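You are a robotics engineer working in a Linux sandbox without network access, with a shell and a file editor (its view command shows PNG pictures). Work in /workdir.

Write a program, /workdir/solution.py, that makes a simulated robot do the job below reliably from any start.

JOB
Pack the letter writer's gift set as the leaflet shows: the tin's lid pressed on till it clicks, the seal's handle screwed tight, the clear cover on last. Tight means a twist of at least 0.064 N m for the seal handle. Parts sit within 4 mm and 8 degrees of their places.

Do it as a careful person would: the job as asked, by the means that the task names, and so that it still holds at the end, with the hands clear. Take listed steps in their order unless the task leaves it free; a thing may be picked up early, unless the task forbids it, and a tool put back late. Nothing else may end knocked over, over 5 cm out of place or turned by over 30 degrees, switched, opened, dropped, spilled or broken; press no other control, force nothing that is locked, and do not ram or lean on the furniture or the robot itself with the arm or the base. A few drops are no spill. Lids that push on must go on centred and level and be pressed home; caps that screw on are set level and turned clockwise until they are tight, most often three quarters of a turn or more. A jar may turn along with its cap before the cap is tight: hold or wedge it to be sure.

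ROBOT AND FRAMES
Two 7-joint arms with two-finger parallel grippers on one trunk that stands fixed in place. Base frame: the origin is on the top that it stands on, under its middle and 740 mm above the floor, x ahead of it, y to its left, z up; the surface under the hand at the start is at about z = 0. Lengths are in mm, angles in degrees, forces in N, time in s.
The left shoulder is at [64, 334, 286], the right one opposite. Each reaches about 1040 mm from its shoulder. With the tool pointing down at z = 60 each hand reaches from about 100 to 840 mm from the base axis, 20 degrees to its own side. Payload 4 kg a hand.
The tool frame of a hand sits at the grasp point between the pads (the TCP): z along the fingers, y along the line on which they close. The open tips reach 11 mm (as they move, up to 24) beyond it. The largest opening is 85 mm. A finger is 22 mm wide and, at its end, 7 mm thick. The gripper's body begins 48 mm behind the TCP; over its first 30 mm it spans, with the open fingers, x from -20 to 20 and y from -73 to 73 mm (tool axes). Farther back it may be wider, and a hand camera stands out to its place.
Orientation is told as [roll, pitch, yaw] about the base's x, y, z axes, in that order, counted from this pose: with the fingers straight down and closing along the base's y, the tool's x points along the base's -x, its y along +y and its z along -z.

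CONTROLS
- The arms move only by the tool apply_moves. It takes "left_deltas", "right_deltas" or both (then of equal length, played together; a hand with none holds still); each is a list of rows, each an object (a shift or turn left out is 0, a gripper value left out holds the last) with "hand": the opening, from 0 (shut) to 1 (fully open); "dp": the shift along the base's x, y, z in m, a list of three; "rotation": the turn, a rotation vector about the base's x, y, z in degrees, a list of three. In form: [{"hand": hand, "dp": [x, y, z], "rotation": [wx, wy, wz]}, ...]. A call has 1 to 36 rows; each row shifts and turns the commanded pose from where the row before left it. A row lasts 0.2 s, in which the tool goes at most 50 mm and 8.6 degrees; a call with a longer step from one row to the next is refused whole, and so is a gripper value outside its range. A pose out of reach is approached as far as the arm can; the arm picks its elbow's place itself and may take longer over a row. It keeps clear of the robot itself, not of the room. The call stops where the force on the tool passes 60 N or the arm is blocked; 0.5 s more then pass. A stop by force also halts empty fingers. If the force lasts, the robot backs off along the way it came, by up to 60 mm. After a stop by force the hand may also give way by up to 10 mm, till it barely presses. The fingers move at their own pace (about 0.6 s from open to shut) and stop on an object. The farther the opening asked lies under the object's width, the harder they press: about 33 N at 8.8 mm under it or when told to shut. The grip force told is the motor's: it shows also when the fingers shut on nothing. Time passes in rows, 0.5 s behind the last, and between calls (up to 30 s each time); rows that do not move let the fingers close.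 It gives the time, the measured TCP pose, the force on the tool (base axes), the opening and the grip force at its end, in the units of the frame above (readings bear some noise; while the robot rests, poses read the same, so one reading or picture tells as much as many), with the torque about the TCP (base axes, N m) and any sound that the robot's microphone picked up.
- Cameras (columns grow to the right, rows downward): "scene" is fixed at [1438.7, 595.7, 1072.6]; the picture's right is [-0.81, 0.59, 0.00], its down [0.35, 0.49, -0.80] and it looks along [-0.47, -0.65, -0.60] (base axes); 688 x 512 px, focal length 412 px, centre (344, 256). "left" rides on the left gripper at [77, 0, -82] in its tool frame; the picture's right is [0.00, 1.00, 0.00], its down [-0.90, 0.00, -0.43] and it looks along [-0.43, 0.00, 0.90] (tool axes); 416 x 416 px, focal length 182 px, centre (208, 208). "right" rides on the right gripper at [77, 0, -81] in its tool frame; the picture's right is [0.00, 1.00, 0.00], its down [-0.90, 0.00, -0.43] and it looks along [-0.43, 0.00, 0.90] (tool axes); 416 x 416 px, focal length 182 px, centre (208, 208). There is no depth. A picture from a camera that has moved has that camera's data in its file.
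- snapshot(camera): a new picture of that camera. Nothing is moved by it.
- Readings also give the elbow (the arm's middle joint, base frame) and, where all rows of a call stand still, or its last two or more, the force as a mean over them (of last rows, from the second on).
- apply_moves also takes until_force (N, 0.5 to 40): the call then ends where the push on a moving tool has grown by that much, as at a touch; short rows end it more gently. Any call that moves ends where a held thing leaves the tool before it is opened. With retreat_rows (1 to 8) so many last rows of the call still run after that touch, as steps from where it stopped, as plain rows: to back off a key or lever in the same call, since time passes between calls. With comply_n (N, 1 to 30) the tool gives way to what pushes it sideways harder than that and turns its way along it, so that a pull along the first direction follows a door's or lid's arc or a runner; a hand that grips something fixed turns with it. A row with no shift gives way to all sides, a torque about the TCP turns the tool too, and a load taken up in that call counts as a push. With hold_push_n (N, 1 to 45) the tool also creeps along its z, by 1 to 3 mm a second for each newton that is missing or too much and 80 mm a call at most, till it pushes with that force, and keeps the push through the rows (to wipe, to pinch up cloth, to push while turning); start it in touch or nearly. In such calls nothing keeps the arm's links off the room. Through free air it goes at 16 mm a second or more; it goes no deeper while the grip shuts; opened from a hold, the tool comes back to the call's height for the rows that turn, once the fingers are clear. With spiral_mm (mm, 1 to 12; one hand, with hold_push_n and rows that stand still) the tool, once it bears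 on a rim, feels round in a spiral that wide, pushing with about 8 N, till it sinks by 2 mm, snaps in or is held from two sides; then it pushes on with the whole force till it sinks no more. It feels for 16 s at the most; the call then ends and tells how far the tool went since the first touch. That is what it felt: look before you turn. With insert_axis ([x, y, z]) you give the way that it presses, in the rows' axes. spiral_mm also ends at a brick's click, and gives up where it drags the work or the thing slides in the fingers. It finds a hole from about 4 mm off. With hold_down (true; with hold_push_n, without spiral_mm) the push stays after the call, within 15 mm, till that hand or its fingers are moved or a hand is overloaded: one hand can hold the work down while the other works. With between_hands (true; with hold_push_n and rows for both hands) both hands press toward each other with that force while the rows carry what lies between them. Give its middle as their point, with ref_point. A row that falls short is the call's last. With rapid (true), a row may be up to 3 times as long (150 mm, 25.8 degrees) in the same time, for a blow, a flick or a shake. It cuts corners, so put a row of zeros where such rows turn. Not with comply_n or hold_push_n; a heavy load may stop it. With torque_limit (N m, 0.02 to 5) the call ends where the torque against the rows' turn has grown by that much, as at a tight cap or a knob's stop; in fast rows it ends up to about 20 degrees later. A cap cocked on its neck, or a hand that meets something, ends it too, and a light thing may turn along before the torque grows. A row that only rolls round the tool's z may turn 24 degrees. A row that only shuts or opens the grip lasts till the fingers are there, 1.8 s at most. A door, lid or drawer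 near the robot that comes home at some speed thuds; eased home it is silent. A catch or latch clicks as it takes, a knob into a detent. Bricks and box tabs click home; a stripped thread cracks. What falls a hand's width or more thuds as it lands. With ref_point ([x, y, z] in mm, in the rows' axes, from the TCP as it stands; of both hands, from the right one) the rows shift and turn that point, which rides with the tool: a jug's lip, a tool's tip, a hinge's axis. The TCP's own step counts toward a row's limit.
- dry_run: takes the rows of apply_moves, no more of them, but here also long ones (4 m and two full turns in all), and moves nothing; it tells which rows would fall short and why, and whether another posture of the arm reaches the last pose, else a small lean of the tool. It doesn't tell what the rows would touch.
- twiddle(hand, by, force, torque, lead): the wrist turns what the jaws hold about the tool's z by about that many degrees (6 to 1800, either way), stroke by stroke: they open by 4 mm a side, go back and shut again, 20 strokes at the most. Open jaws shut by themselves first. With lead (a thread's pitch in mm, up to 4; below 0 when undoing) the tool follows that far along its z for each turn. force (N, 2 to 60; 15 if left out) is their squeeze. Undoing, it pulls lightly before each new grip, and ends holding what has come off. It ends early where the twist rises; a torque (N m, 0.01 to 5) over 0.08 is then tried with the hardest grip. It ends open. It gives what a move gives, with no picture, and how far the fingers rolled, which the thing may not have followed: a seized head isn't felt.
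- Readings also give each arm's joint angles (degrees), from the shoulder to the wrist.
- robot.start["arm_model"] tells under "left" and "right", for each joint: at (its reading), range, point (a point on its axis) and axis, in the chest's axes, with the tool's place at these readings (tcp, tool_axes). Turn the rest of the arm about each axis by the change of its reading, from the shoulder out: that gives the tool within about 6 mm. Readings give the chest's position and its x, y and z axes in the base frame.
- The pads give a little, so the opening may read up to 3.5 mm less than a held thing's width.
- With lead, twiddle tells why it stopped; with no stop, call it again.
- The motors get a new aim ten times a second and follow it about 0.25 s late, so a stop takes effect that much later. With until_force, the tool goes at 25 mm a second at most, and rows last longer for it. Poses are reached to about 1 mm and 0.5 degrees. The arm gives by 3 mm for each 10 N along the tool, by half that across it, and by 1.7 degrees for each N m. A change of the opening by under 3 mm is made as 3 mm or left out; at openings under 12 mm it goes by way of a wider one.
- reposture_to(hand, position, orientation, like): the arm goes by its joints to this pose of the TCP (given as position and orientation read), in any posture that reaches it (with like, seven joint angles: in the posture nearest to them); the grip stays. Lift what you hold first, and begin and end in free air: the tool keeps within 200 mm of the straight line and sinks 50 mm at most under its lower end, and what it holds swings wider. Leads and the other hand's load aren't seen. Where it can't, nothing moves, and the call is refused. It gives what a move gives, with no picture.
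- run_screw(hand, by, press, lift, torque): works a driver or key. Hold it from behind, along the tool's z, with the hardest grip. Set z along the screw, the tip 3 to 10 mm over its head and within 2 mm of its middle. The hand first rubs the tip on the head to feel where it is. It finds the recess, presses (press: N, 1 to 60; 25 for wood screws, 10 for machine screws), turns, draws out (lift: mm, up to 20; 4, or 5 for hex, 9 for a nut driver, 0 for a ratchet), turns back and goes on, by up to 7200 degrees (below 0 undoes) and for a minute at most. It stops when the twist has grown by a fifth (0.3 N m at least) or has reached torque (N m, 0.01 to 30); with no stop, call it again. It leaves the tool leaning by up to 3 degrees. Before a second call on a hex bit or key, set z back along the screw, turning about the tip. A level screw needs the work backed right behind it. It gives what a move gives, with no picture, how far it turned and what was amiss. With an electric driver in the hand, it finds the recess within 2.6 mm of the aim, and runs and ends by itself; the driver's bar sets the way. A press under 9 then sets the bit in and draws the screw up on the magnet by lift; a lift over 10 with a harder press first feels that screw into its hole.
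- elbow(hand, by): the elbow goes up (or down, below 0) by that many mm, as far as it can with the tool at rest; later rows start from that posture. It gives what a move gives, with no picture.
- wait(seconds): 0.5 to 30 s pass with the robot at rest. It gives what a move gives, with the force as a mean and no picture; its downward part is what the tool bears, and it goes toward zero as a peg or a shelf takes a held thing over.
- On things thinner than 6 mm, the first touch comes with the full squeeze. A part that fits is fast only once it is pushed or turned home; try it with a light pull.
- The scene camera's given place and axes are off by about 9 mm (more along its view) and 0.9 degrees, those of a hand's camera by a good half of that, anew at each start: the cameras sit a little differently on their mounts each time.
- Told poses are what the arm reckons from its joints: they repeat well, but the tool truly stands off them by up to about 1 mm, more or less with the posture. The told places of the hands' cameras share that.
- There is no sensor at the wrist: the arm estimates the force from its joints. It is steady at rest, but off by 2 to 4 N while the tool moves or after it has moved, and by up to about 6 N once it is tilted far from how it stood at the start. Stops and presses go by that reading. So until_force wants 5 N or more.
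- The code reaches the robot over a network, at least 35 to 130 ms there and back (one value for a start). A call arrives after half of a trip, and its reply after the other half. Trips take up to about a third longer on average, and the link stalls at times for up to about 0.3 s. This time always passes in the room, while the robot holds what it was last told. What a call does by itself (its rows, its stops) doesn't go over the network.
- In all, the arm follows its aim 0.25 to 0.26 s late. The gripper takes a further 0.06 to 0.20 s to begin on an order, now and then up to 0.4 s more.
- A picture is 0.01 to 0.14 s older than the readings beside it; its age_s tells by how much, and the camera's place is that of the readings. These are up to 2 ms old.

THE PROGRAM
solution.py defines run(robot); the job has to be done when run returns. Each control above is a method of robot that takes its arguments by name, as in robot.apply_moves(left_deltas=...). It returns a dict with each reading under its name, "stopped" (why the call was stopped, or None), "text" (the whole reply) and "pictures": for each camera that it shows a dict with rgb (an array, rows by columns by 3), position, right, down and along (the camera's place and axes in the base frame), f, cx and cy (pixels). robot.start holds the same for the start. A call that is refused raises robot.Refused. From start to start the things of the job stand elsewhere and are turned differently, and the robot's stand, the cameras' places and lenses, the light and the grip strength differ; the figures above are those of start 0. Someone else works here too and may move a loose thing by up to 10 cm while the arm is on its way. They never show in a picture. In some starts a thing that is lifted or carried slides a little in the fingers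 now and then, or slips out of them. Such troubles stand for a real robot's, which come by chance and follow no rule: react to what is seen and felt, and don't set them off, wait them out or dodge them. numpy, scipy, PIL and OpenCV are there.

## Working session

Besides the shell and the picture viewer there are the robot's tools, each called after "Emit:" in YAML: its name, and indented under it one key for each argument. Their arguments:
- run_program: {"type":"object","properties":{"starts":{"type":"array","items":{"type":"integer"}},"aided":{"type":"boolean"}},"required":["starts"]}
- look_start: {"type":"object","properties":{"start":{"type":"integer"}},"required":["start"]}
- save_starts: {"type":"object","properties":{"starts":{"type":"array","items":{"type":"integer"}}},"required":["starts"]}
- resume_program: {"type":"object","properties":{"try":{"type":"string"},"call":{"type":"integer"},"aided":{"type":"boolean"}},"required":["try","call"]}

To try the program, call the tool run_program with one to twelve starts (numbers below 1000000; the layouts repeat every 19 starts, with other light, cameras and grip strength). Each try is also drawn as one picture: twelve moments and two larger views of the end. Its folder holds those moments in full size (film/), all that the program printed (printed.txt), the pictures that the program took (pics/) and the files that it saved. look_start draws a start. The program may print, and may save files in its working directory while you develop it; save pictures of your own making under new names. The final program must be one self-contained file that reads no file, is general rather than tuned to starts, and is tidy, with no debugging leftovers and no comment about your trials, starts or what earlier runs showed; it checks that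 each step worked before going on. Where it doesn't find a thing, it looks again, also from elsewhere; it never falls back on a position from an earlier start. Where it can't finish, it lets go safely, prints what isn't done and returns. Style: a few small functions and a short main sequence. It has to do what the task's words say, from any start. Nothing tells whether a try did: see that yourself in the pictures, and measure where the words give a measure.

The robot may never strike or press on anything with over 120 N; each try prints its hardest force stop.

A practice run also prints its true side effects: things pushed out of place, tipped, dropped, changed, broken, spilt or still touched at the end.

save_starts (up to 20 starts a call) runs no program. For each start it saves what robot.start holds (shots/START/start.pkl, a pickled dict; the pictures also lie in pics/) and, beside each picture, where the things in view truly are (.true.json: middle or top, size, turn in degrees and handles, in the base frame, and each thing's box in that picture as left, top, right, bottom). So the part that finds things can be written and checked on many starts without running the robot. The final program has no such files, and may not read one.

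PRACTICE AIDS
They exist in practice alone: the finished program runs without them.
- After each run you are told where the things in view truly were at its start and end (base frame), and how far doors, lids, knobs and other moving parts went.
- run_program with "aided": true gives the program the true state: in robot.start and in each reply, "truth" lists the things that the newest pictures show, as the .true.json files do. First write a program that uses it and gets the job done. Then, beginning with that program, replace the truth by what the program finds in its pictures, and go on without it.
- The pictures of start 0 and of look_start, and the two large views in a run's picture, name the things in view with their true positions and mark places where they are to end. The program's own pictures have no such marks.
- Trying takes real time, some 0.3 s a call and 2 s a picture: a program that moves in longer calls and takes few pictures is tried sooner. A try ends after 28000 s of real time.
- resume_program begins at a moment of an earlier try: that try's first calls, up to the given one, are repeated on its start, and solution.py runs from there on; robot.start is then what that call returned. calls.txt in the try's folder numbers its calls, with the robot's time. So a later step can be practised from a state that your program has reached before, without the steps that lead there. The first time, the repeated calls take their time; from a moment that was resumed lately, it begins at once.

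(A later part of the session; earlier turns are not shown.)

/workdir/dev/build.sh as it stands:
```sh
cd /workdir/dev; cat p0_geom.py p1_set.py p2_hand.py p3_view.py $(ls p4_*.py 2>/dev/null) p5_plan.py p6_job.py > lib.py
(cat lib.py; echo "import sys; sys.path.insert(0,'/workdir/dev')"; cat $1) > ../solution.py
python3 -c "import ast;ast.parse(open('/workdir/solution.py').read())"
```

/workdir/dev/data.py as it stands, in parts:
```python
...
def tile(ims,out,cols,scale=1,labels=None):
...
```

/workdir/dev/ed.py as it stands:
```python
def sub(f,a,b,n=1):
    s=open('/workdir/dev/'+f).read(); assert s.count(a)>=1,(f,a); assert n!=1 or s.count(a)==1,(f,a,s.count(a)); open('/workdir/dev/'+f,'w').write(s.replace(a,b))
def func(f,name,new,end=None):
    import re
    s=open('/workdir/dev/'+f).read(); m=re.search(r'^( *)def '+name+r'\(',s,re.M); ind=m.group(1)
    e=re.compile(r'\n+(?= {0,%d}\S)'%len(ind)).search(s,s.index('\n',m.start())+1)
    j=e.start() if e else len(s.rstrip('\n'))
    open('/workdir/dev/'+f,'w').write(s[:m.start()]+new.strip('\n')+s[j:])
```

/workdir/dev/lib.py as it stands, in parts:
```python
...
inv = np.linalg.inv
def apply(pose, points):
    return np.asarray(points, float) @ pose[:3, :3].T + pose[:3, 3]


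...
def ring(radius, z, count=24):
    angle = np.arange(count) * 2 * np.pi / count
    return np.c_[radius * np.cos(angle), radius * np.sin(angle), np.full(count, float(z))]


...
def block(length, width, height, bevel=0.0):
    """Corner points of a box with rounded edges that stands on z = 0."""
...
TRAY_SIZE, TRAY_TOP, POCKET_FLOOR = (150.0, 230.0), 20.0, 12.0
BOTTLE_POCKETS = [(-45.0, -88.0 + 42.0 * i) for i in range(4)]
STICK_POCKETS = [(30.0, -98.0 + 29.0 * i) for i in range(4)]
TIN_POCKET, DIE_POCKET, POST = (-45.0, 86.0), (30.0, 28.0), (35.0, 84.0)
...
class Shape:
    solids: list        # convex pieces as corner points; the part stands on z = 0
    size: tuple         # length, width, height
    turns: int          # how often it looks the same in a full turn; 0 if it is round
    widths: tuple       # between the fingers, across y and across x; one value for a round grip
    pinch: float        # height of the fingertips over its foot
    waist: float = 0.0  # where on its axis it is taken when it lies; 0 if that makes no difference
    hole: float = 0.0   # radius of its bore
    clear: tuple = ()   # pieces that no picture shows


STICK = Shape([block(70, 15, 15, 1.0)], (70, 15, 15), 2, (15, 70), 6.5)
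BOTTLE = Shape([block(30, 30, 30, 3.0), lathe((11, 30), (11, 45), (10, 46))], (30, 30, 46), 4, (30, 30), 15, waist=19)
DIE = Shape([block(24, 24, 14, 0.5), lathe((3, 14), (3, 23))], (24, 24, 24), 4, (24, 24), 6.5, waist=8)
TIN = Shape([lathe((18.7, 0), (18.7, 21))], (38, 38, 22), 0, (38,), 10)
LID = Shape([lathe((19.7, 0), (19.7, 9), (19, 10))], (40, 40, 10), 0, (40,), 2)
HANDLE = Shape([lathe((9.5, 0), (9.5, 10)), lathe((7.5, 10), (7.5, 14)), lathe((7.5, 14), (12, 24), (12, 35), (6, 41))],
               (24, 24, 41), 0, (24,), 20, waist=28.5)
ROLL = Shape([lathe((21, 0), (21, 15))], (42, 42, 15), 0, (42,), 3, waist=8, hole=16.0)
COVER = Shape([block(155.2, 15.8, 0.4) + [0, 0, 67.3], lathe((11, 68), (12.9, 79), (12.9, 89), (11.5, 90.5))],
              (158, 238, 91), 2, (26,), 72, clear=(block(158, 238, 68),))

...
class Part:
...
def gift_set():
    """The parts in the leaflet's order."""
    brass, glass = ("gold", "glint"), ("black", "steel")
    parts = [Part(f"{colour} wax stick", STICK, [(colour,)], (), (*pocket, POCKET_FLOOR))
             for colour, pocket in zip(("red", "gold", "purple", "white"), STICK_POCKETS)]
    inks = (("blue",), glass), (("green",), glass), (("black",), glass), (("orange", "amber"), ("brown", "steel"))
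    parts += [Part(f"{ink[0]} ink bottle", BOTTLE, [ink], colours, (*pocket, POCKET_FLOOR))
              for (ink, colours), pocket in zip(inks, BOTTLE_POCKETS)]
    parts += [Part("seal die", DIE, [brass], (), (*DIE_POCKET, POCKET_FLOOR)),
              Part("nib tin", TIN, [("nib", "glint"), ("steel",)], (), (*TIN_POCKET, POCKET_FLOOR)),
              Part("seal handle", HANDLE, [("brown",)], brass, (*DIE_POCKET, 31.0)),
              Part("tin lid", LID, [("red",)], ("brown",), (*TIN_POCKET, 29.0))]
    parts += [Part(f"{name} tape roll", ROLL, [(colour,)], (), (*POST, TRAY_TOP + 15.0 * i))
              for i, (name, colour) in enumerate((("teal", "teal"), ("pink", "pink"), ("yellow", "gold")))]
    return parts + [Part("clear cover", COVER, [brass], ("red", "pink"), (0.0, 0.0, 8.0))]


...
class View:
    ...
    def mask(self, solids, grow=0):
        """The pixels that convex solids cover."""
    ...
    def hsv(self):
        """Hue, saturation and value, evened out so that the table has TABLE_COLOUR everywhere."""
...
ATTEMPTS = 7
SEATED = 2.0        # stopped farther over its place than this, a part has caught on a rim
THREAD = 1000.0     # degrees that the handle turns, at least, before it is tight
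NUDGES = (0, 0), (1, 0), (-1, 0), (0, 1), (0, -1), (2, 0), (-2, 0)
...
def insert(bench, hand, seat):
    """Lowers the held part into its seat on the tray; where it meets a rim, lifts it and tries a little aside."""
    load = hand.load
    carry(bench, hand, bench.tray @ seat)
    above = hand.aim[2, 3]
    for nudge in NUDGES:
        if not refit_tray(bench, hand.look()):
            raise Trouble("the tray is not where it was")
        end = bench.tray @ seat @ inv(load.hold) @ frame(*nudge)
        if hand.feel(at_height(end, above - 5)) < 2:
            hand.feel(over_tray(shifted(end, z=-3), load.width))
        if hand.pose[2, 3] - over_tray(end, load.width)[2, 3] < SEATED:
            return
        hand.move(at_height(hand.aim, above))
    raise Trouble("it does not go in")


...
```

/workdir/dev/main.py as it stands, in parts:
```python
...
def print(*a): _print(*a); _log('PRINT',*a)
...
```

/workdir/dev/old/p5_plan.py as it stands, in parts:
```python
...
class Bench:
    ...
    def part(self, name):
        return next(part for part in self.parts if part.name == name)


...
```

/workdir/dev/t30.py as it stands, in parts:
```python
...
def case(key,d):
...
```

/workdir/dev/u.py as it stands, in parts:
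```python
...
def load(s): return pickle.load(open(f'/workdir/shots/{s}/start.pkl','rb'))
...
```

View /tmp/a.png

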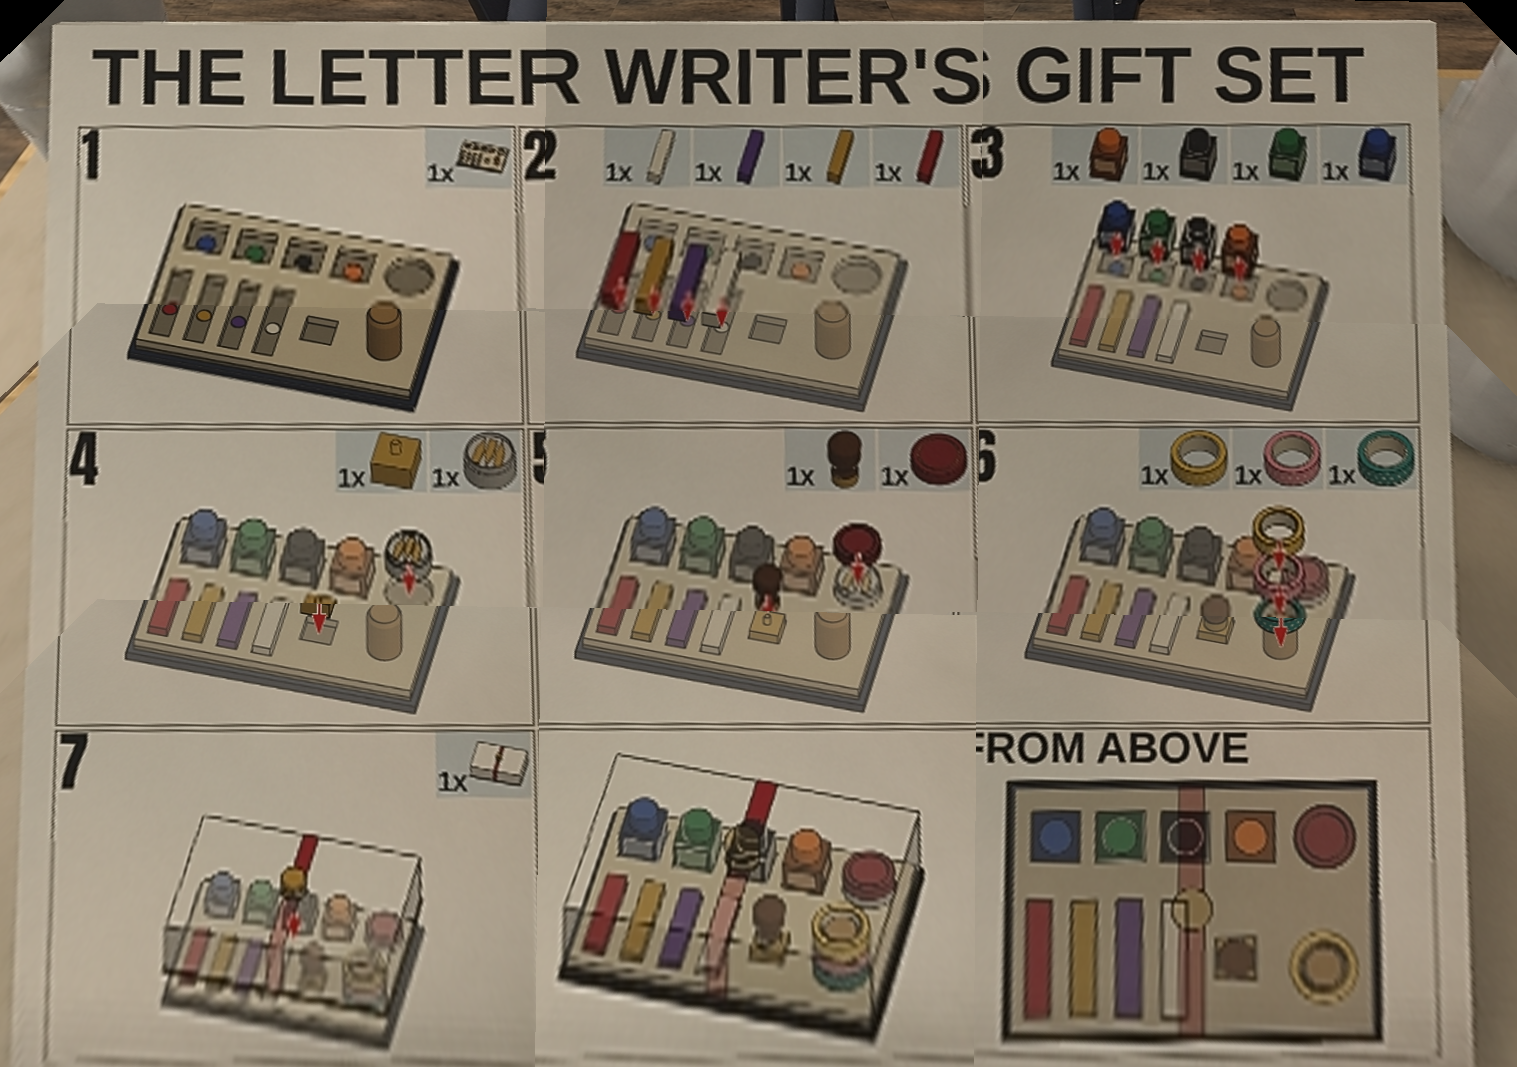

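```bash
cd /workdir/dev; cat > /tmp/e.py <<'EOF'
import sys; sys.path.insert(0,'/workdir/dev')
from ed import *
sub('p1_set.py','''    waist: float = 0.0 ''','''    slack: float        # stopped farther over its place than this, it has caught on a rim
    waist: float = 0.0 ''')
sub('p1_set.py','(15, 70), 6.5)','(15, 70), 6.5, 2.0)')
sub('p1_set.py','(30, 30), 15, waist=19)','(30, 30), 15, 3.5, waist=19)')
sub('p1_set.py','(24, 24), 6.5, waist=8)','(24, 24), 6.5, 2.0, waist=8)')
sub('p1_set.py','(38,), 10)','(38,), 10, 3.5)')
sub('p1_set.py','(40,), 2)','(40,), 2, 7.0)')
sub('p1_set.py','(24,), 20, waist=28.5)','(24,), 20, 2.0, waist=28.5)')
sub('p1_set.py','(42,), 3, waist=8','(42,), 3, 6.0, waist=8')
sub('p1_set.py','(26,), 72, clear','(26,), 72, 5.0, clear')
sub('p1_set.py','''    parts += [Part("seal die", DIE, [brass], (), (*DIE_POCKET, POCKET_FLOOR)),
              Part("nib tin", TIN, [("nib", "glint"), ("steel",)], (), (*TIN_POCKET, POCKET_FLOOR)),
              Part("seal handle", HANDLE, [("brown",)], brass, (*DIE_POCKET, 31.0)),
              Part("tin lid", LID, [("red",)], ("brown",), (*TIN_POCKET, 29.0))]
''','''    parts += [Part("nib tin", TIN, [("nib", "glint"), ("steel",)], (), (*TIN_POCKET, POCKET_FLOOR)),
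              Part("seal die", DIE, [brass], (), (*DIE_POCKET, POCKET_FLOOR)),
              Part("tin lid", LID, [("red",)], ("brown",), (*TIN_POCKET, 29.0)),
              Part("seal handle", HANDLE, [("brown",)], brass, (*DIE_POCKET, 31.0))]
''')
sub('p6_job.py','''SEATED = 2.0        # stopped farther over its place than this, a part has caught on a rim
''','')
sub('p6_job.py','[2, 3] < SEATED:','[2, 3] < load.part.shape.slack:')
EOF
python3 /tmp/e.py; sh build.sh /dev/null; cp lib.py ../solution.py; cp lib.py old/v16.py; tail -5 ../solution.py
```

```text
        make_way(bench)
    except Trouble as trouble:
        print(trouble)
    undone = [part.name for part in bench.parts if not part.packed]
    print("Not packed: " + ", ".join(undone) if undone else "The gift set is packed.")
```

Emit:
run_program:
  starts: [26,31,34]

```text
start 26: the program ran to its end; ended at 726 s after 578 calls; force stops 0; side effects: none; picture: runs/016_start26/film.png
truly, at the start (base frame, mm): small blue ink bottle middle [273.0, 87.0, 23.0], turned -47.0 degrees; small green ink bottle middle [342.0, 71.0, 23.0], turned -162.0 degrees; small black ink bottle middle [278.0, -59.0, 23.0], turned -137.0 degrees; small orange ink bottle middle [301.0, 18.0, 23.0], turned -18.0 degrees; red wax stick middle [132.0, 0.0, 8.0], turned -9.0 degrees; gold wax stick middle [243.0, 136.0, 8.0], turned -70.0 degrees; purple wax stick middle [313.0, 271.0, 8.0], turned -74.0 degrees; white wax stick middle [112.0, 215.0, 8.0], turned 69.0 degrees; teal tape roll middle [767.0, -217.0, 8.0], turned -99.0 degrees; pink tape roll middle [542.0, 54.0, 8.0], turned -102.0 degrees; yellow tape roll middle [516.0, -26.0, 8.0], turned -11.0 degrees; nib tin middle [164.0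, 99.0, 11.0], turned 160.0 degrees; seal die middle [470.0, 18.0, 12.0], turned 135.0 degrees; clear cover middle [648.0, -306.0, 46.0], turned 127.0 degrees; tin lid middle [442.0, 99.0, 5.0], turned 83.0 degrees; seal handle middle [677.0, -82.0, 12.0], turned 121.0 degrees
truly, at the end (base frame, mm): small blue ink bottle middle [465.0, -223.0, 35.0], turned 43.0 degrees; small green ink bottle middle [436.0, -192.0, 35.0], turned 133.0 degrees; small black ink bottle middle [408.0, -162.0, 35.0], turned -137.0 degrees; small orange ink bottle middle [379.0, -131.0, 35.0], turned -47.0 degrees; red wax stick middle [527.0, -179.0, 20.0], turned -47.0 degrees; gold wax stick middle [506.0, -157.0, 20.0], turned -47.0 degrees; purple wax stick middle [487.0, -136.0, 20.0], turned -47.0 degrees; white wax stick middle [456.0, -101.0, 28.0], turned -45.0 degrees; teal tape roll middle [406.0, -42.0, 28.0], turned -117.0 degrees; pink tape roll middle [405.0, -41.0, 43.0], turned -91.0 degrees; yellow tape roll middle [406.0, -42.0, 58.0], turned -1.0 degrees; nib tin middle [346.0, -96.0, 23.0], turned 134.0 degrees; seal die middle [440.0, -86.0, 24.0], turned 130.0 degrees; clear cover middle [648.0, -306.0, 46.0], turned 127.0 degrees; tin lid middle [346.0, -96.0, 33.0], turned 93.0 degrees; seal handle middle [440.0, -86.0, 49.0], turned 145.0 degrees
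white wax stick: it slipped out of the fingers
white wax stick: it is no longer there
white wax stick: not found
blue ink bottle: it slipped out of the fingers
nib tin: it is no longer there
white wax stick: not found
Not packed: white wax stick, clear cover

start 31: the program ran to its end; ended at 555 s after 373 calls; force stops 0; side effects: none; picture: runs/016_start31/film.png
truly, at the start (base frame, mm): small blue ink bottle middle [416.0, 235.0, 23.0], turned 178.0 degrees; small green ink bottle middle [376.0, 142.0, 23.0], turned 147.0 degrees; small black ink bottle middle [596.0, 145.0, 23.0], turned -110.0 degrees; small orange ink bottle middle [521.0, 332.0, 23.0], turned -162.0 degrees; red wax stick middle [620.0, -4.0, 8.0], turned -97.0 degrees; gold wax stick middle [432.0, 330.0, 8.0], turned 24.0 degrees; purple wax stick middle [384.0, 326.0, 8.0], turned -5.0 degrees; white wax stick middle [553.0, -106.0, 8.0], turned -68.0 degrees; teal tape roll middle [547.0, -335.0, 8.0], turned 174.0 degrees; pink tape roll middle [588.0, -264.0, 8.0], turned -50.0 degrees; yellow tape roll middle [640.0, -342.0, 8.0], turned 128.0 degrees; nib tin middle [475.0, 247.0, 11.0], turned -123.0 degrees; seal die middle [579.0, -183.0, 12.0], turned 174.0 degrees; clear cover middle [367.0, -388.0, 46.0], turned -158.0 degrees; tin lid middle [549.0, 53.0, 5.0], turned 142.0 degrees; seal handle middle [463.0, 96.0, 12.0], turned 37.0 degrees
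truly, at the end (base frame, mm): small blue ink bottle middle [376.0, -188.0, 35.0], turned -180.0 degrees; small green ink bottle middle [375.0, -147.0, 35.0], turned 90.0 degrees; small black ink bottle middle [375.0, -104.0, 35.0], turned -180.0 degrees; small orange ink bottle middle [376.0, -61.0, 35.0], turned -180.0 degrees; red wax stick middle [451.0, -197.0, 20.0], turned -90.0 degrees; gold wax stick middle [451.0, -168.0, 20.0], turned 90.0 degrees; purple wax stick middle [450.0, -140.0, 20.0], turned -90.0 degrees; white wax stick middle [451.0, -110.0, 20.0], turned -90.0 degrees; teal tape roll middle [455.0, -14.0, 28.0], turned 170.0 degrees; pink tape roll middle [456.0, -15.0, 43.0], turned -46.0 degrees; yellow tape roll middle [456.0, -15.0, 58.0], turned 117.0 degrees; nib tin middle [375.0, -14.0, 23.0], turned -151.0 degrees; seal die middle [450.0, -71.0, 24.0], turned 178.0 degrees; clear cover middle [421.0, -99.0, 54.0], turned -90.0 degrees; tin lid middle [375.0, -14.0, 33.0], turned 110.0 degrees; seal handle middle [450.0, -71.0, 49.0], turned 121.0 degrees
The gift set is packed.

start 34: the program ran to its end; ended at 566 s after 427 calls; force stops 0; side effects: none; picture: runs/016_start34/film.png
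truly, at the start (base frame, mm): small blue ink bottle middle [596.0, 223.0, 23.0], turned 32.0 degrees; small green ink bottle middle [473.0, 182.0, 23.0], turned 53.0 degrees; small black ink bottle middle [423.0, 239.0, 23.0], turned 7.0 degrees; small orange ink bottle middle [176.0, 307.0, 23.0], turned 171.0 degrees; red wax stick middle [473.0, 296.0, 8.0], turned -6.0 degrees; gold wax stick middle [609.0, 291.0, 8.0], turned -135.0 degrees; purple wax stick middle [287.0, 74.0, 8.0], turned -179.0 degrees; white wax stick middle [436.0, 400.0, 8.0], turned 51.0 degrees; teal tape roll middle [552.0, -353.0, 8.0], turned -79.0 degrees; pink tape roll middle [610.0, -153.0, 8.0], turned -15.0 degrees; yellow tape roll middle [595.0, -271.0, 8.0], turned 29.0 degrees; nib tin middle [575.0, -20.0, 11.0], turned -33.0 degrees; seal die middle [548.0, -139.0, 12.0], turned 98.0 degrees; clear cover middle [389.0, -311.0, 46.0], turned -110.0 degrees; tin lid middle [606.0, 66.0, 5.0], turned 58.0 degrees; seal handle middle [581.0, 138.0, 12.0], turned 5.0 degrees
truly, at the end (base frame, mm): small blue ink bottle middle [376.0, -87.0, 35.0], turned 0.0 degrees; small green ink bottle middle [375.0, -44.0, 35.0], turned 0.0 degrees; small black ink bottle middle [376.0, -3.0, 35.0], turned -90.0 degrees; small orange ink bottle middle [376.0, 39.0, 35.0], turned -90.0 degrees; red wax stick middle [451.0, -96.0, 20.0], turned -90.0 degrees; gold wax stick middle [451.0, -67.0, 20.0], turned -90.0 degrees; purple wax stick middle [451.0, -38.0, 20.0], turned 90.0 degrees; white wax stick middle [451.0, -10.0, 20.0], turned 90.0 degrees; teal tape roll middle [455.0, 86.0, 28.0], turned -78.0 degrees; pink tape roll middle [456.0, 86.0, 43.0], turned -14.0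 degrees; yellow tape roll middle [455.0, 86.0, 58.0], turned 24.0 degrees; nib tin middle [376.0, 88.0, 23.0], turned -5.0 degrees; seal die middle [450.0, 30.0, 24.0], turned 178.0 degrees; clear cover middle [420.0, 2.0, 54.0], turned -90.0 degrees; tin lid middle [376.0, 88.0, 33.0], turned 32.0 degrees; seal handle middle [450.0, 30.0, 49.0], turned 94.0 degrees
black ink bottle: it slipped out of the fingers
pink tape roll: it slipped out of the fingers
The gift set is packed.
```

```bash
cd /workdir/runs/016_start26; ls; ls pics | wc -l; grep -n -i -E "snapshot|left the tool" calls.txt | sed -n 20,60p | cut -c1-150
```

```text
calls.txt
film
film.png
pics
printed.txt
solution.py
276
74:74 85.2 s snapshot
79:79 89.6 s snapshot
83:83 93.5 s snapshot
87:87 96.2 s snapshot
92:92 105.4 s snapshot
97:97 110.3 s snapshot
101:101 114.5 s snapshot
105:105 116.5 s snapshot
115:115 131.2 s snapshot
118:118 133.6 s snapshot
122:122 136.2 s snapshot
126:126 138.7 s snapshot
131:131 142.2 s snapshot
134:134 144.6 s snapshot
137:137 148.9 s snapshot
140:140 152.0 s snapshot
143:143 154.0 s snapshot
146:146 155.6 s snapshot
149:149 158.2 s snapshot
152:152 162.8 s snapshot
155:155 165.7 s snapshot
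158:158 167.5 s snapshot
161:161 170.0 s snapshot
164:164 172.6 s snapshot
167:167 176.0 s snapshot
170:170 177.8 s snapshot
173:173 179.5 s snapshot
176:176 181.5 s snapshot
179:179 183.9 s snapshot
182:182 185.8 s snapshot
187:187 194.1 s snapshot
190:190 197.1 s snapshot
193:193 200.1 s snapshot
199:199 212.0 s snapshot
203:203 215.1 s snapshot
213:213 228.4 s snapshot
216:216 230.8 s snapshot
220:220 236.6 s snapshot
224:224 239.4 s snapshot
235:235 254.4 s snapshot
239:239 256.6 s snapshot
```

```bash
cd /workdir/runs/016_start26; sed -n 105,130p calls.txt | cut -c1-150; ls pics | grep png | sed -n 25,45p; cd /workdir/dev; python3 - <<'EOF'
from data import *
import glob
f=sorted((x for x in glob.glob('../runs/016_start26/pics/*.png') if '/000_' not in x),key=lambda x:int(x.split('/')[-1].split('_')[0]))
tile([np.array(Image.open(x).convert('RGB'))[:330] for x in f[26:34]],'a.png',4,1,[x.split('/')[-1] for x in f[26:34]])
EOF
```

```text
105 116.5 s snapshot
106 117.9 s apply_moves
107 119.1 s apply_moves
108 119.2 s dry_run
109 125.6 s apply_moves
110 126.6 s apply_moves
111 127.6 s apply_moves
112 128.4 s apply_moves
113 128.6 s dry_run
114 131.1 s apply_moves
115 131.2 s snapshot
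116 131.3 s dry_run
117 133.5 s apply_moves
118 133.6 s snapshot
119 134.4 s dry_run
120 134.6 s dry_run
121 136.1 s apply_moves
122 136.2 s snapshot
123 136.7 s dry_run
124 136.8 s dry_run
125 138.7 s apply_moves
126 138.7 s snapshot
127 139.8 s apply_moves
128 140.6 s apply_moves
129 140.8 s dry_run
130 142.2 s apply_moves
097_right.png
101_right.png
108_right.png
113_right.png
118_right.png
122_right.png
133_right.png
137_right.png
141_right.png
145_right.png
151_right.png
154_right.png
158_right.png
161_right.png
164_right.png
167_right.png
171_right.png
174_right.png
177_right.png
181_right.png
184_right.png
```

View /workdir/pics/a.png

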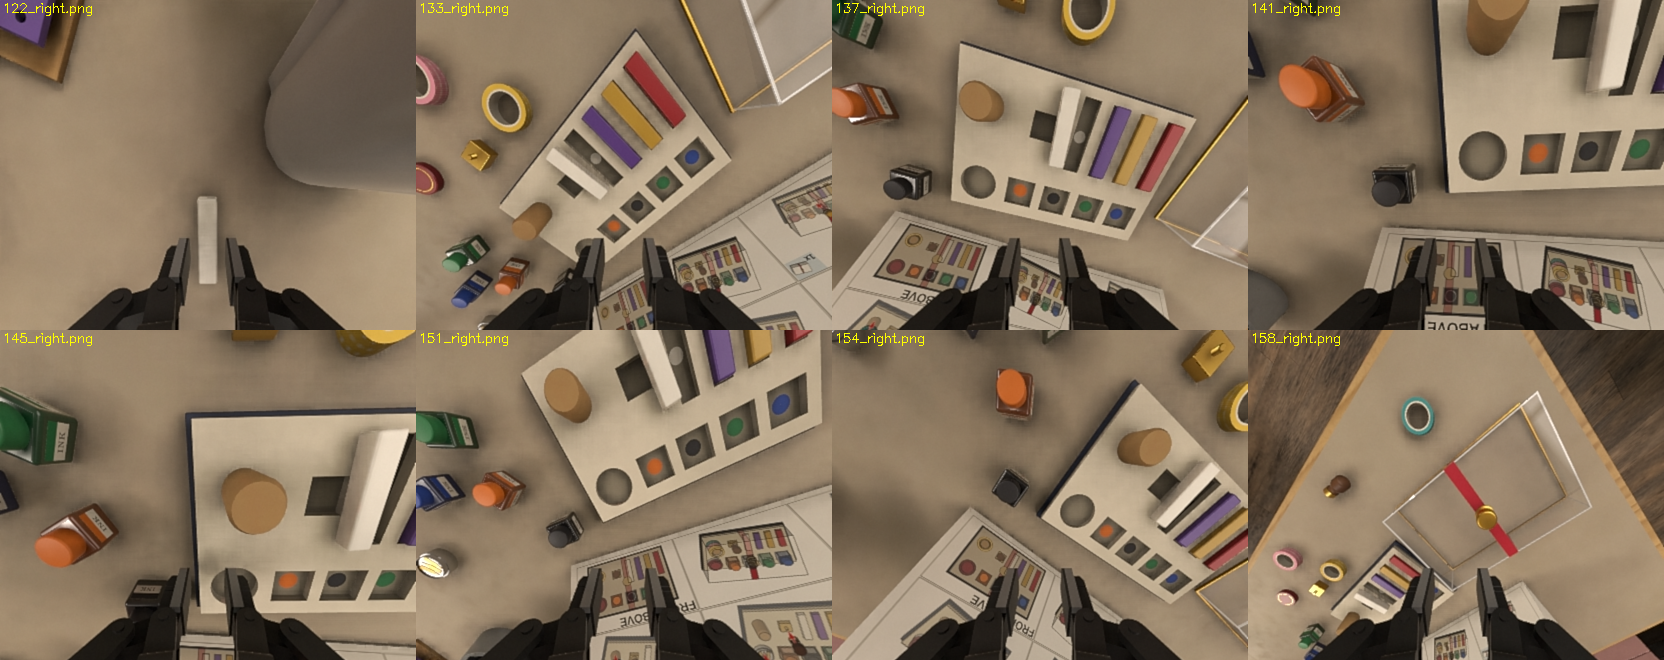

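```bash
cd /workdir/dev; cat > t31.py <<'EOF'
from t30 import *
D=pickle.load(open('falls.pkl','rb'))
for key,d in D.items():
    t=d['truth'][key[1]]; print(key,len(d['views']),apply(inv(d['tray']),t['centre']).round(0),t['tilt'])
EOF
python3 t31.py; ls ../runs/016_start26/pics | head -8; cat ../runs/016_start26/pics/133_right.json; cat /tmp/old.py
```

```text
('015_start12', 'gold wax stick', 19) 3 [ 40. -48.  28.] 0
('015_start12', 'blue ink bottle', 37) 3 [-33.  38.  38.] 41
('015_start12', 'black ink bottle', 52) 3 [ 6. 34. 35.] 90
('015_start12', 'seal die', 88) 3 [161. -83.  12.] 0
('015_start12', 'seal die', 92) 3 [92. -2. 16.] 27
('015_start12', 'nib tin', 101) 3 [-45. 100.  29.] 22
('015_start12', 'seal handle', 149) 3 [ -2. 237.  12.] 83
('015_start12', 'teal tape roll', 169) 3 [62. 50. 28.] 0
('015_start13', 'red wax stick', 15) 3 [ 93. -50.  21.] 24
('015_start13', 'red wax stick', 19) 3 [ 39. -98.  26.] 30
('015_start13', 'white wax stick', 39) 3 [33.  3. 28.] 0
('015_start13', 'blue ink bottle', 49) 3 [101. 195.  15.] 90
('015_start13', 'black ink bottle', 63) 3 [-58. 106.  43.] 0
('015_start13', 'black ink bottle', 67) 3 [-49.  62.  43.] 0
('015_start13', 'seal die', 82) 3 [33. 27. 24.] 0
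('015_start13', 'nib tin', 92) 3 [-26. 111.  31.] 0
('015_start13', 'tin lid', 118) 3 [-44.  84.  34.] 0
('015_start16', 'blue ink bottle', 31) 3 [-33.  25.  35.] 90
('015_start16', 'black ink bottle', 45) 3 [-50.  19.  43.] 0
('015_start16', 'orange ink bottle', 55) 3 [-58.  83.  33.] 73
('015_start16', 'yellow tape roll', 91) 3 [74. 61. 28.] 0
('015_start18', 'gold wax stick', 19) 3 [ 41. 478.   8.] 1
('015_start18', 'green ink bottle', 55) 3 [-40.  65.  43.] 0
('015_start18', 'black ink bottle', 65) 3 [-59. 166.  15.] 90
('015_start18', 'seal die', 81) 3 [127.  46.  11.] 141
('015_start18', 'nib tin', 99) 3 [-32. 102.  31.] 0
('015_start18', 'seal handle', 111) 2 [130.  21.  12.] 83
('013_start14', 'black ink bottle', 61) 3 [157. 107.  23.] 0
('013_start14', 'black ink bottle', 67) 3 [-45.  -4.  35.] 0
('013_start14', 'yellow tape roll', 153) 3 [159.  47.   8.] 0
('013_start4', 'tin lid', 78) 3 [ 49. 142.   5.] 0
('013_start8', 'gold wax stick', 36) 3 [-46.  41.  28.] 0
('013_start2', 'black ink bottle', 66) 3 [ 72. 288.  23.] 0
('014_start1', 'green ink bottle', 41) 3 [124. 211.  23.] 0
('014_start6', 'green ink bottle', 51) 3 [-63. 408.  23.] 0
('014_start6', 'seal handle', 108) 3 [206. -30.  12.] 83
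('014_start10', 'red wax stick', 16) 3 [194. 248.   8.] 0
000_left.json
000_left.png
000_right.json
000_right.png
000_scene.json
000_scene.png
006_left.json
006_left.png
{"position": [499.7, -145.0, 221.1], "right": [0.0064, -1.0, 0.0035], "down": [-0.9047, -0.0043, 0.4262], "along": [-0.4262, -0.0059, -0.9047], "f": 182.1, "cx": 208.0, "cy": 208.0, "age_s": 0.039}import sys; sys.path.insert(0,'/workdir/dev')
import t30,lib
def find_fallen(b,p,V):
    lib.find_parts(b,[p],V)
    if p.pose is None: lib.find_parts(b,[p],V,on_tray=True)
src=open('/workdir/dev/t30.py').read(); g={'__name__':'__main__','find_fallen':find_fallen}; exec(src,g)
```

```bash
cd /workdir/dev; cat > t32.py <<'EOF'
from t30 import *
D=pickle.load(open('falls.pkl','rb'))
def pockets():
    return [block(32,32,0)+[*p,20] for p in BOTTLE_POCKETS]+[block(72,17,0)+[*p,20] for p in STICK_POCKETS]+[block(26,26,0)+[*DIE_POCKET,20],ring(20,20)+[*TIN_POCKET,0]]
ims=[]
for key in [k for k in D if k[1:] in (('white wax stick',39),('black ink bottle',52),('nib tin',92),('nib tin',99))]:
    b,p,V=case(key,D[key]); v=V[0]
    area=v.mask([apply(b.tray,block(150,230,0)+[0,0,20])]); top=area&~v.mask([apply(b.tray,s) for s in pockets()],1)&v.free
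    col=np.median(v.rgb[top],axis=0); print(key,col,v.hand.table_colour,np.median(v.hsv[top],axis=0))
    ratio=(v.rgb+4)/(col+4); cast=np.ptp(ratio,axis=2)/ratio.mean(2)
    ys,xs=np.where(area); c=(xs.mean(),ys.mean()); crop=lambda a:cv2.resize(cv2.getRectSubPix(a.astype(np.float32),(220,220),c),(400,400),interpolation=cv2.INTER_NEAREST)
    hm=lambda a:cv2.applyColorMap(np.clip(a*255,0,255).astype(np.uint8),cv2.COLORMAP_JET)[...,::-1]
    ims+=[crop(v.rgb),crop(hm(cast/0.16)),crop(hm((ratio.mean(2)-0.7)/0.6)),crop(hm((ratio[...,2]/ratio[...,1]-0.9)/0.2))]
tile(ims,'a.png',4)
EOF
python3 t32.py
```

```text
('015_start12', 'black ink bottle', 52) [157.93384 143.14603 124.57135] [138.09785 120.30213  99.43702] [38.07921     0.23795107  1.2006112 ]
('015_start13', 'white wax stick', 39) [217.19284 197.98337 169.7559 ] [161.70677 142.62239 116.08481] [37.179375   0.2425276  1.351887 ]
('015_start13', 'nib tin', 92) [193.42593 176.43506 150.65799] [161.70677 142.62239 116.08481] [37.11077     0.25564957  1.1740625 ]
('015_start18', 'nib tin', 99) [162.79886 157.66953 142.785  ] [157.64973 148.86684 129.9262 ] [36.962204    0.26353258  1.0889337 ]
```

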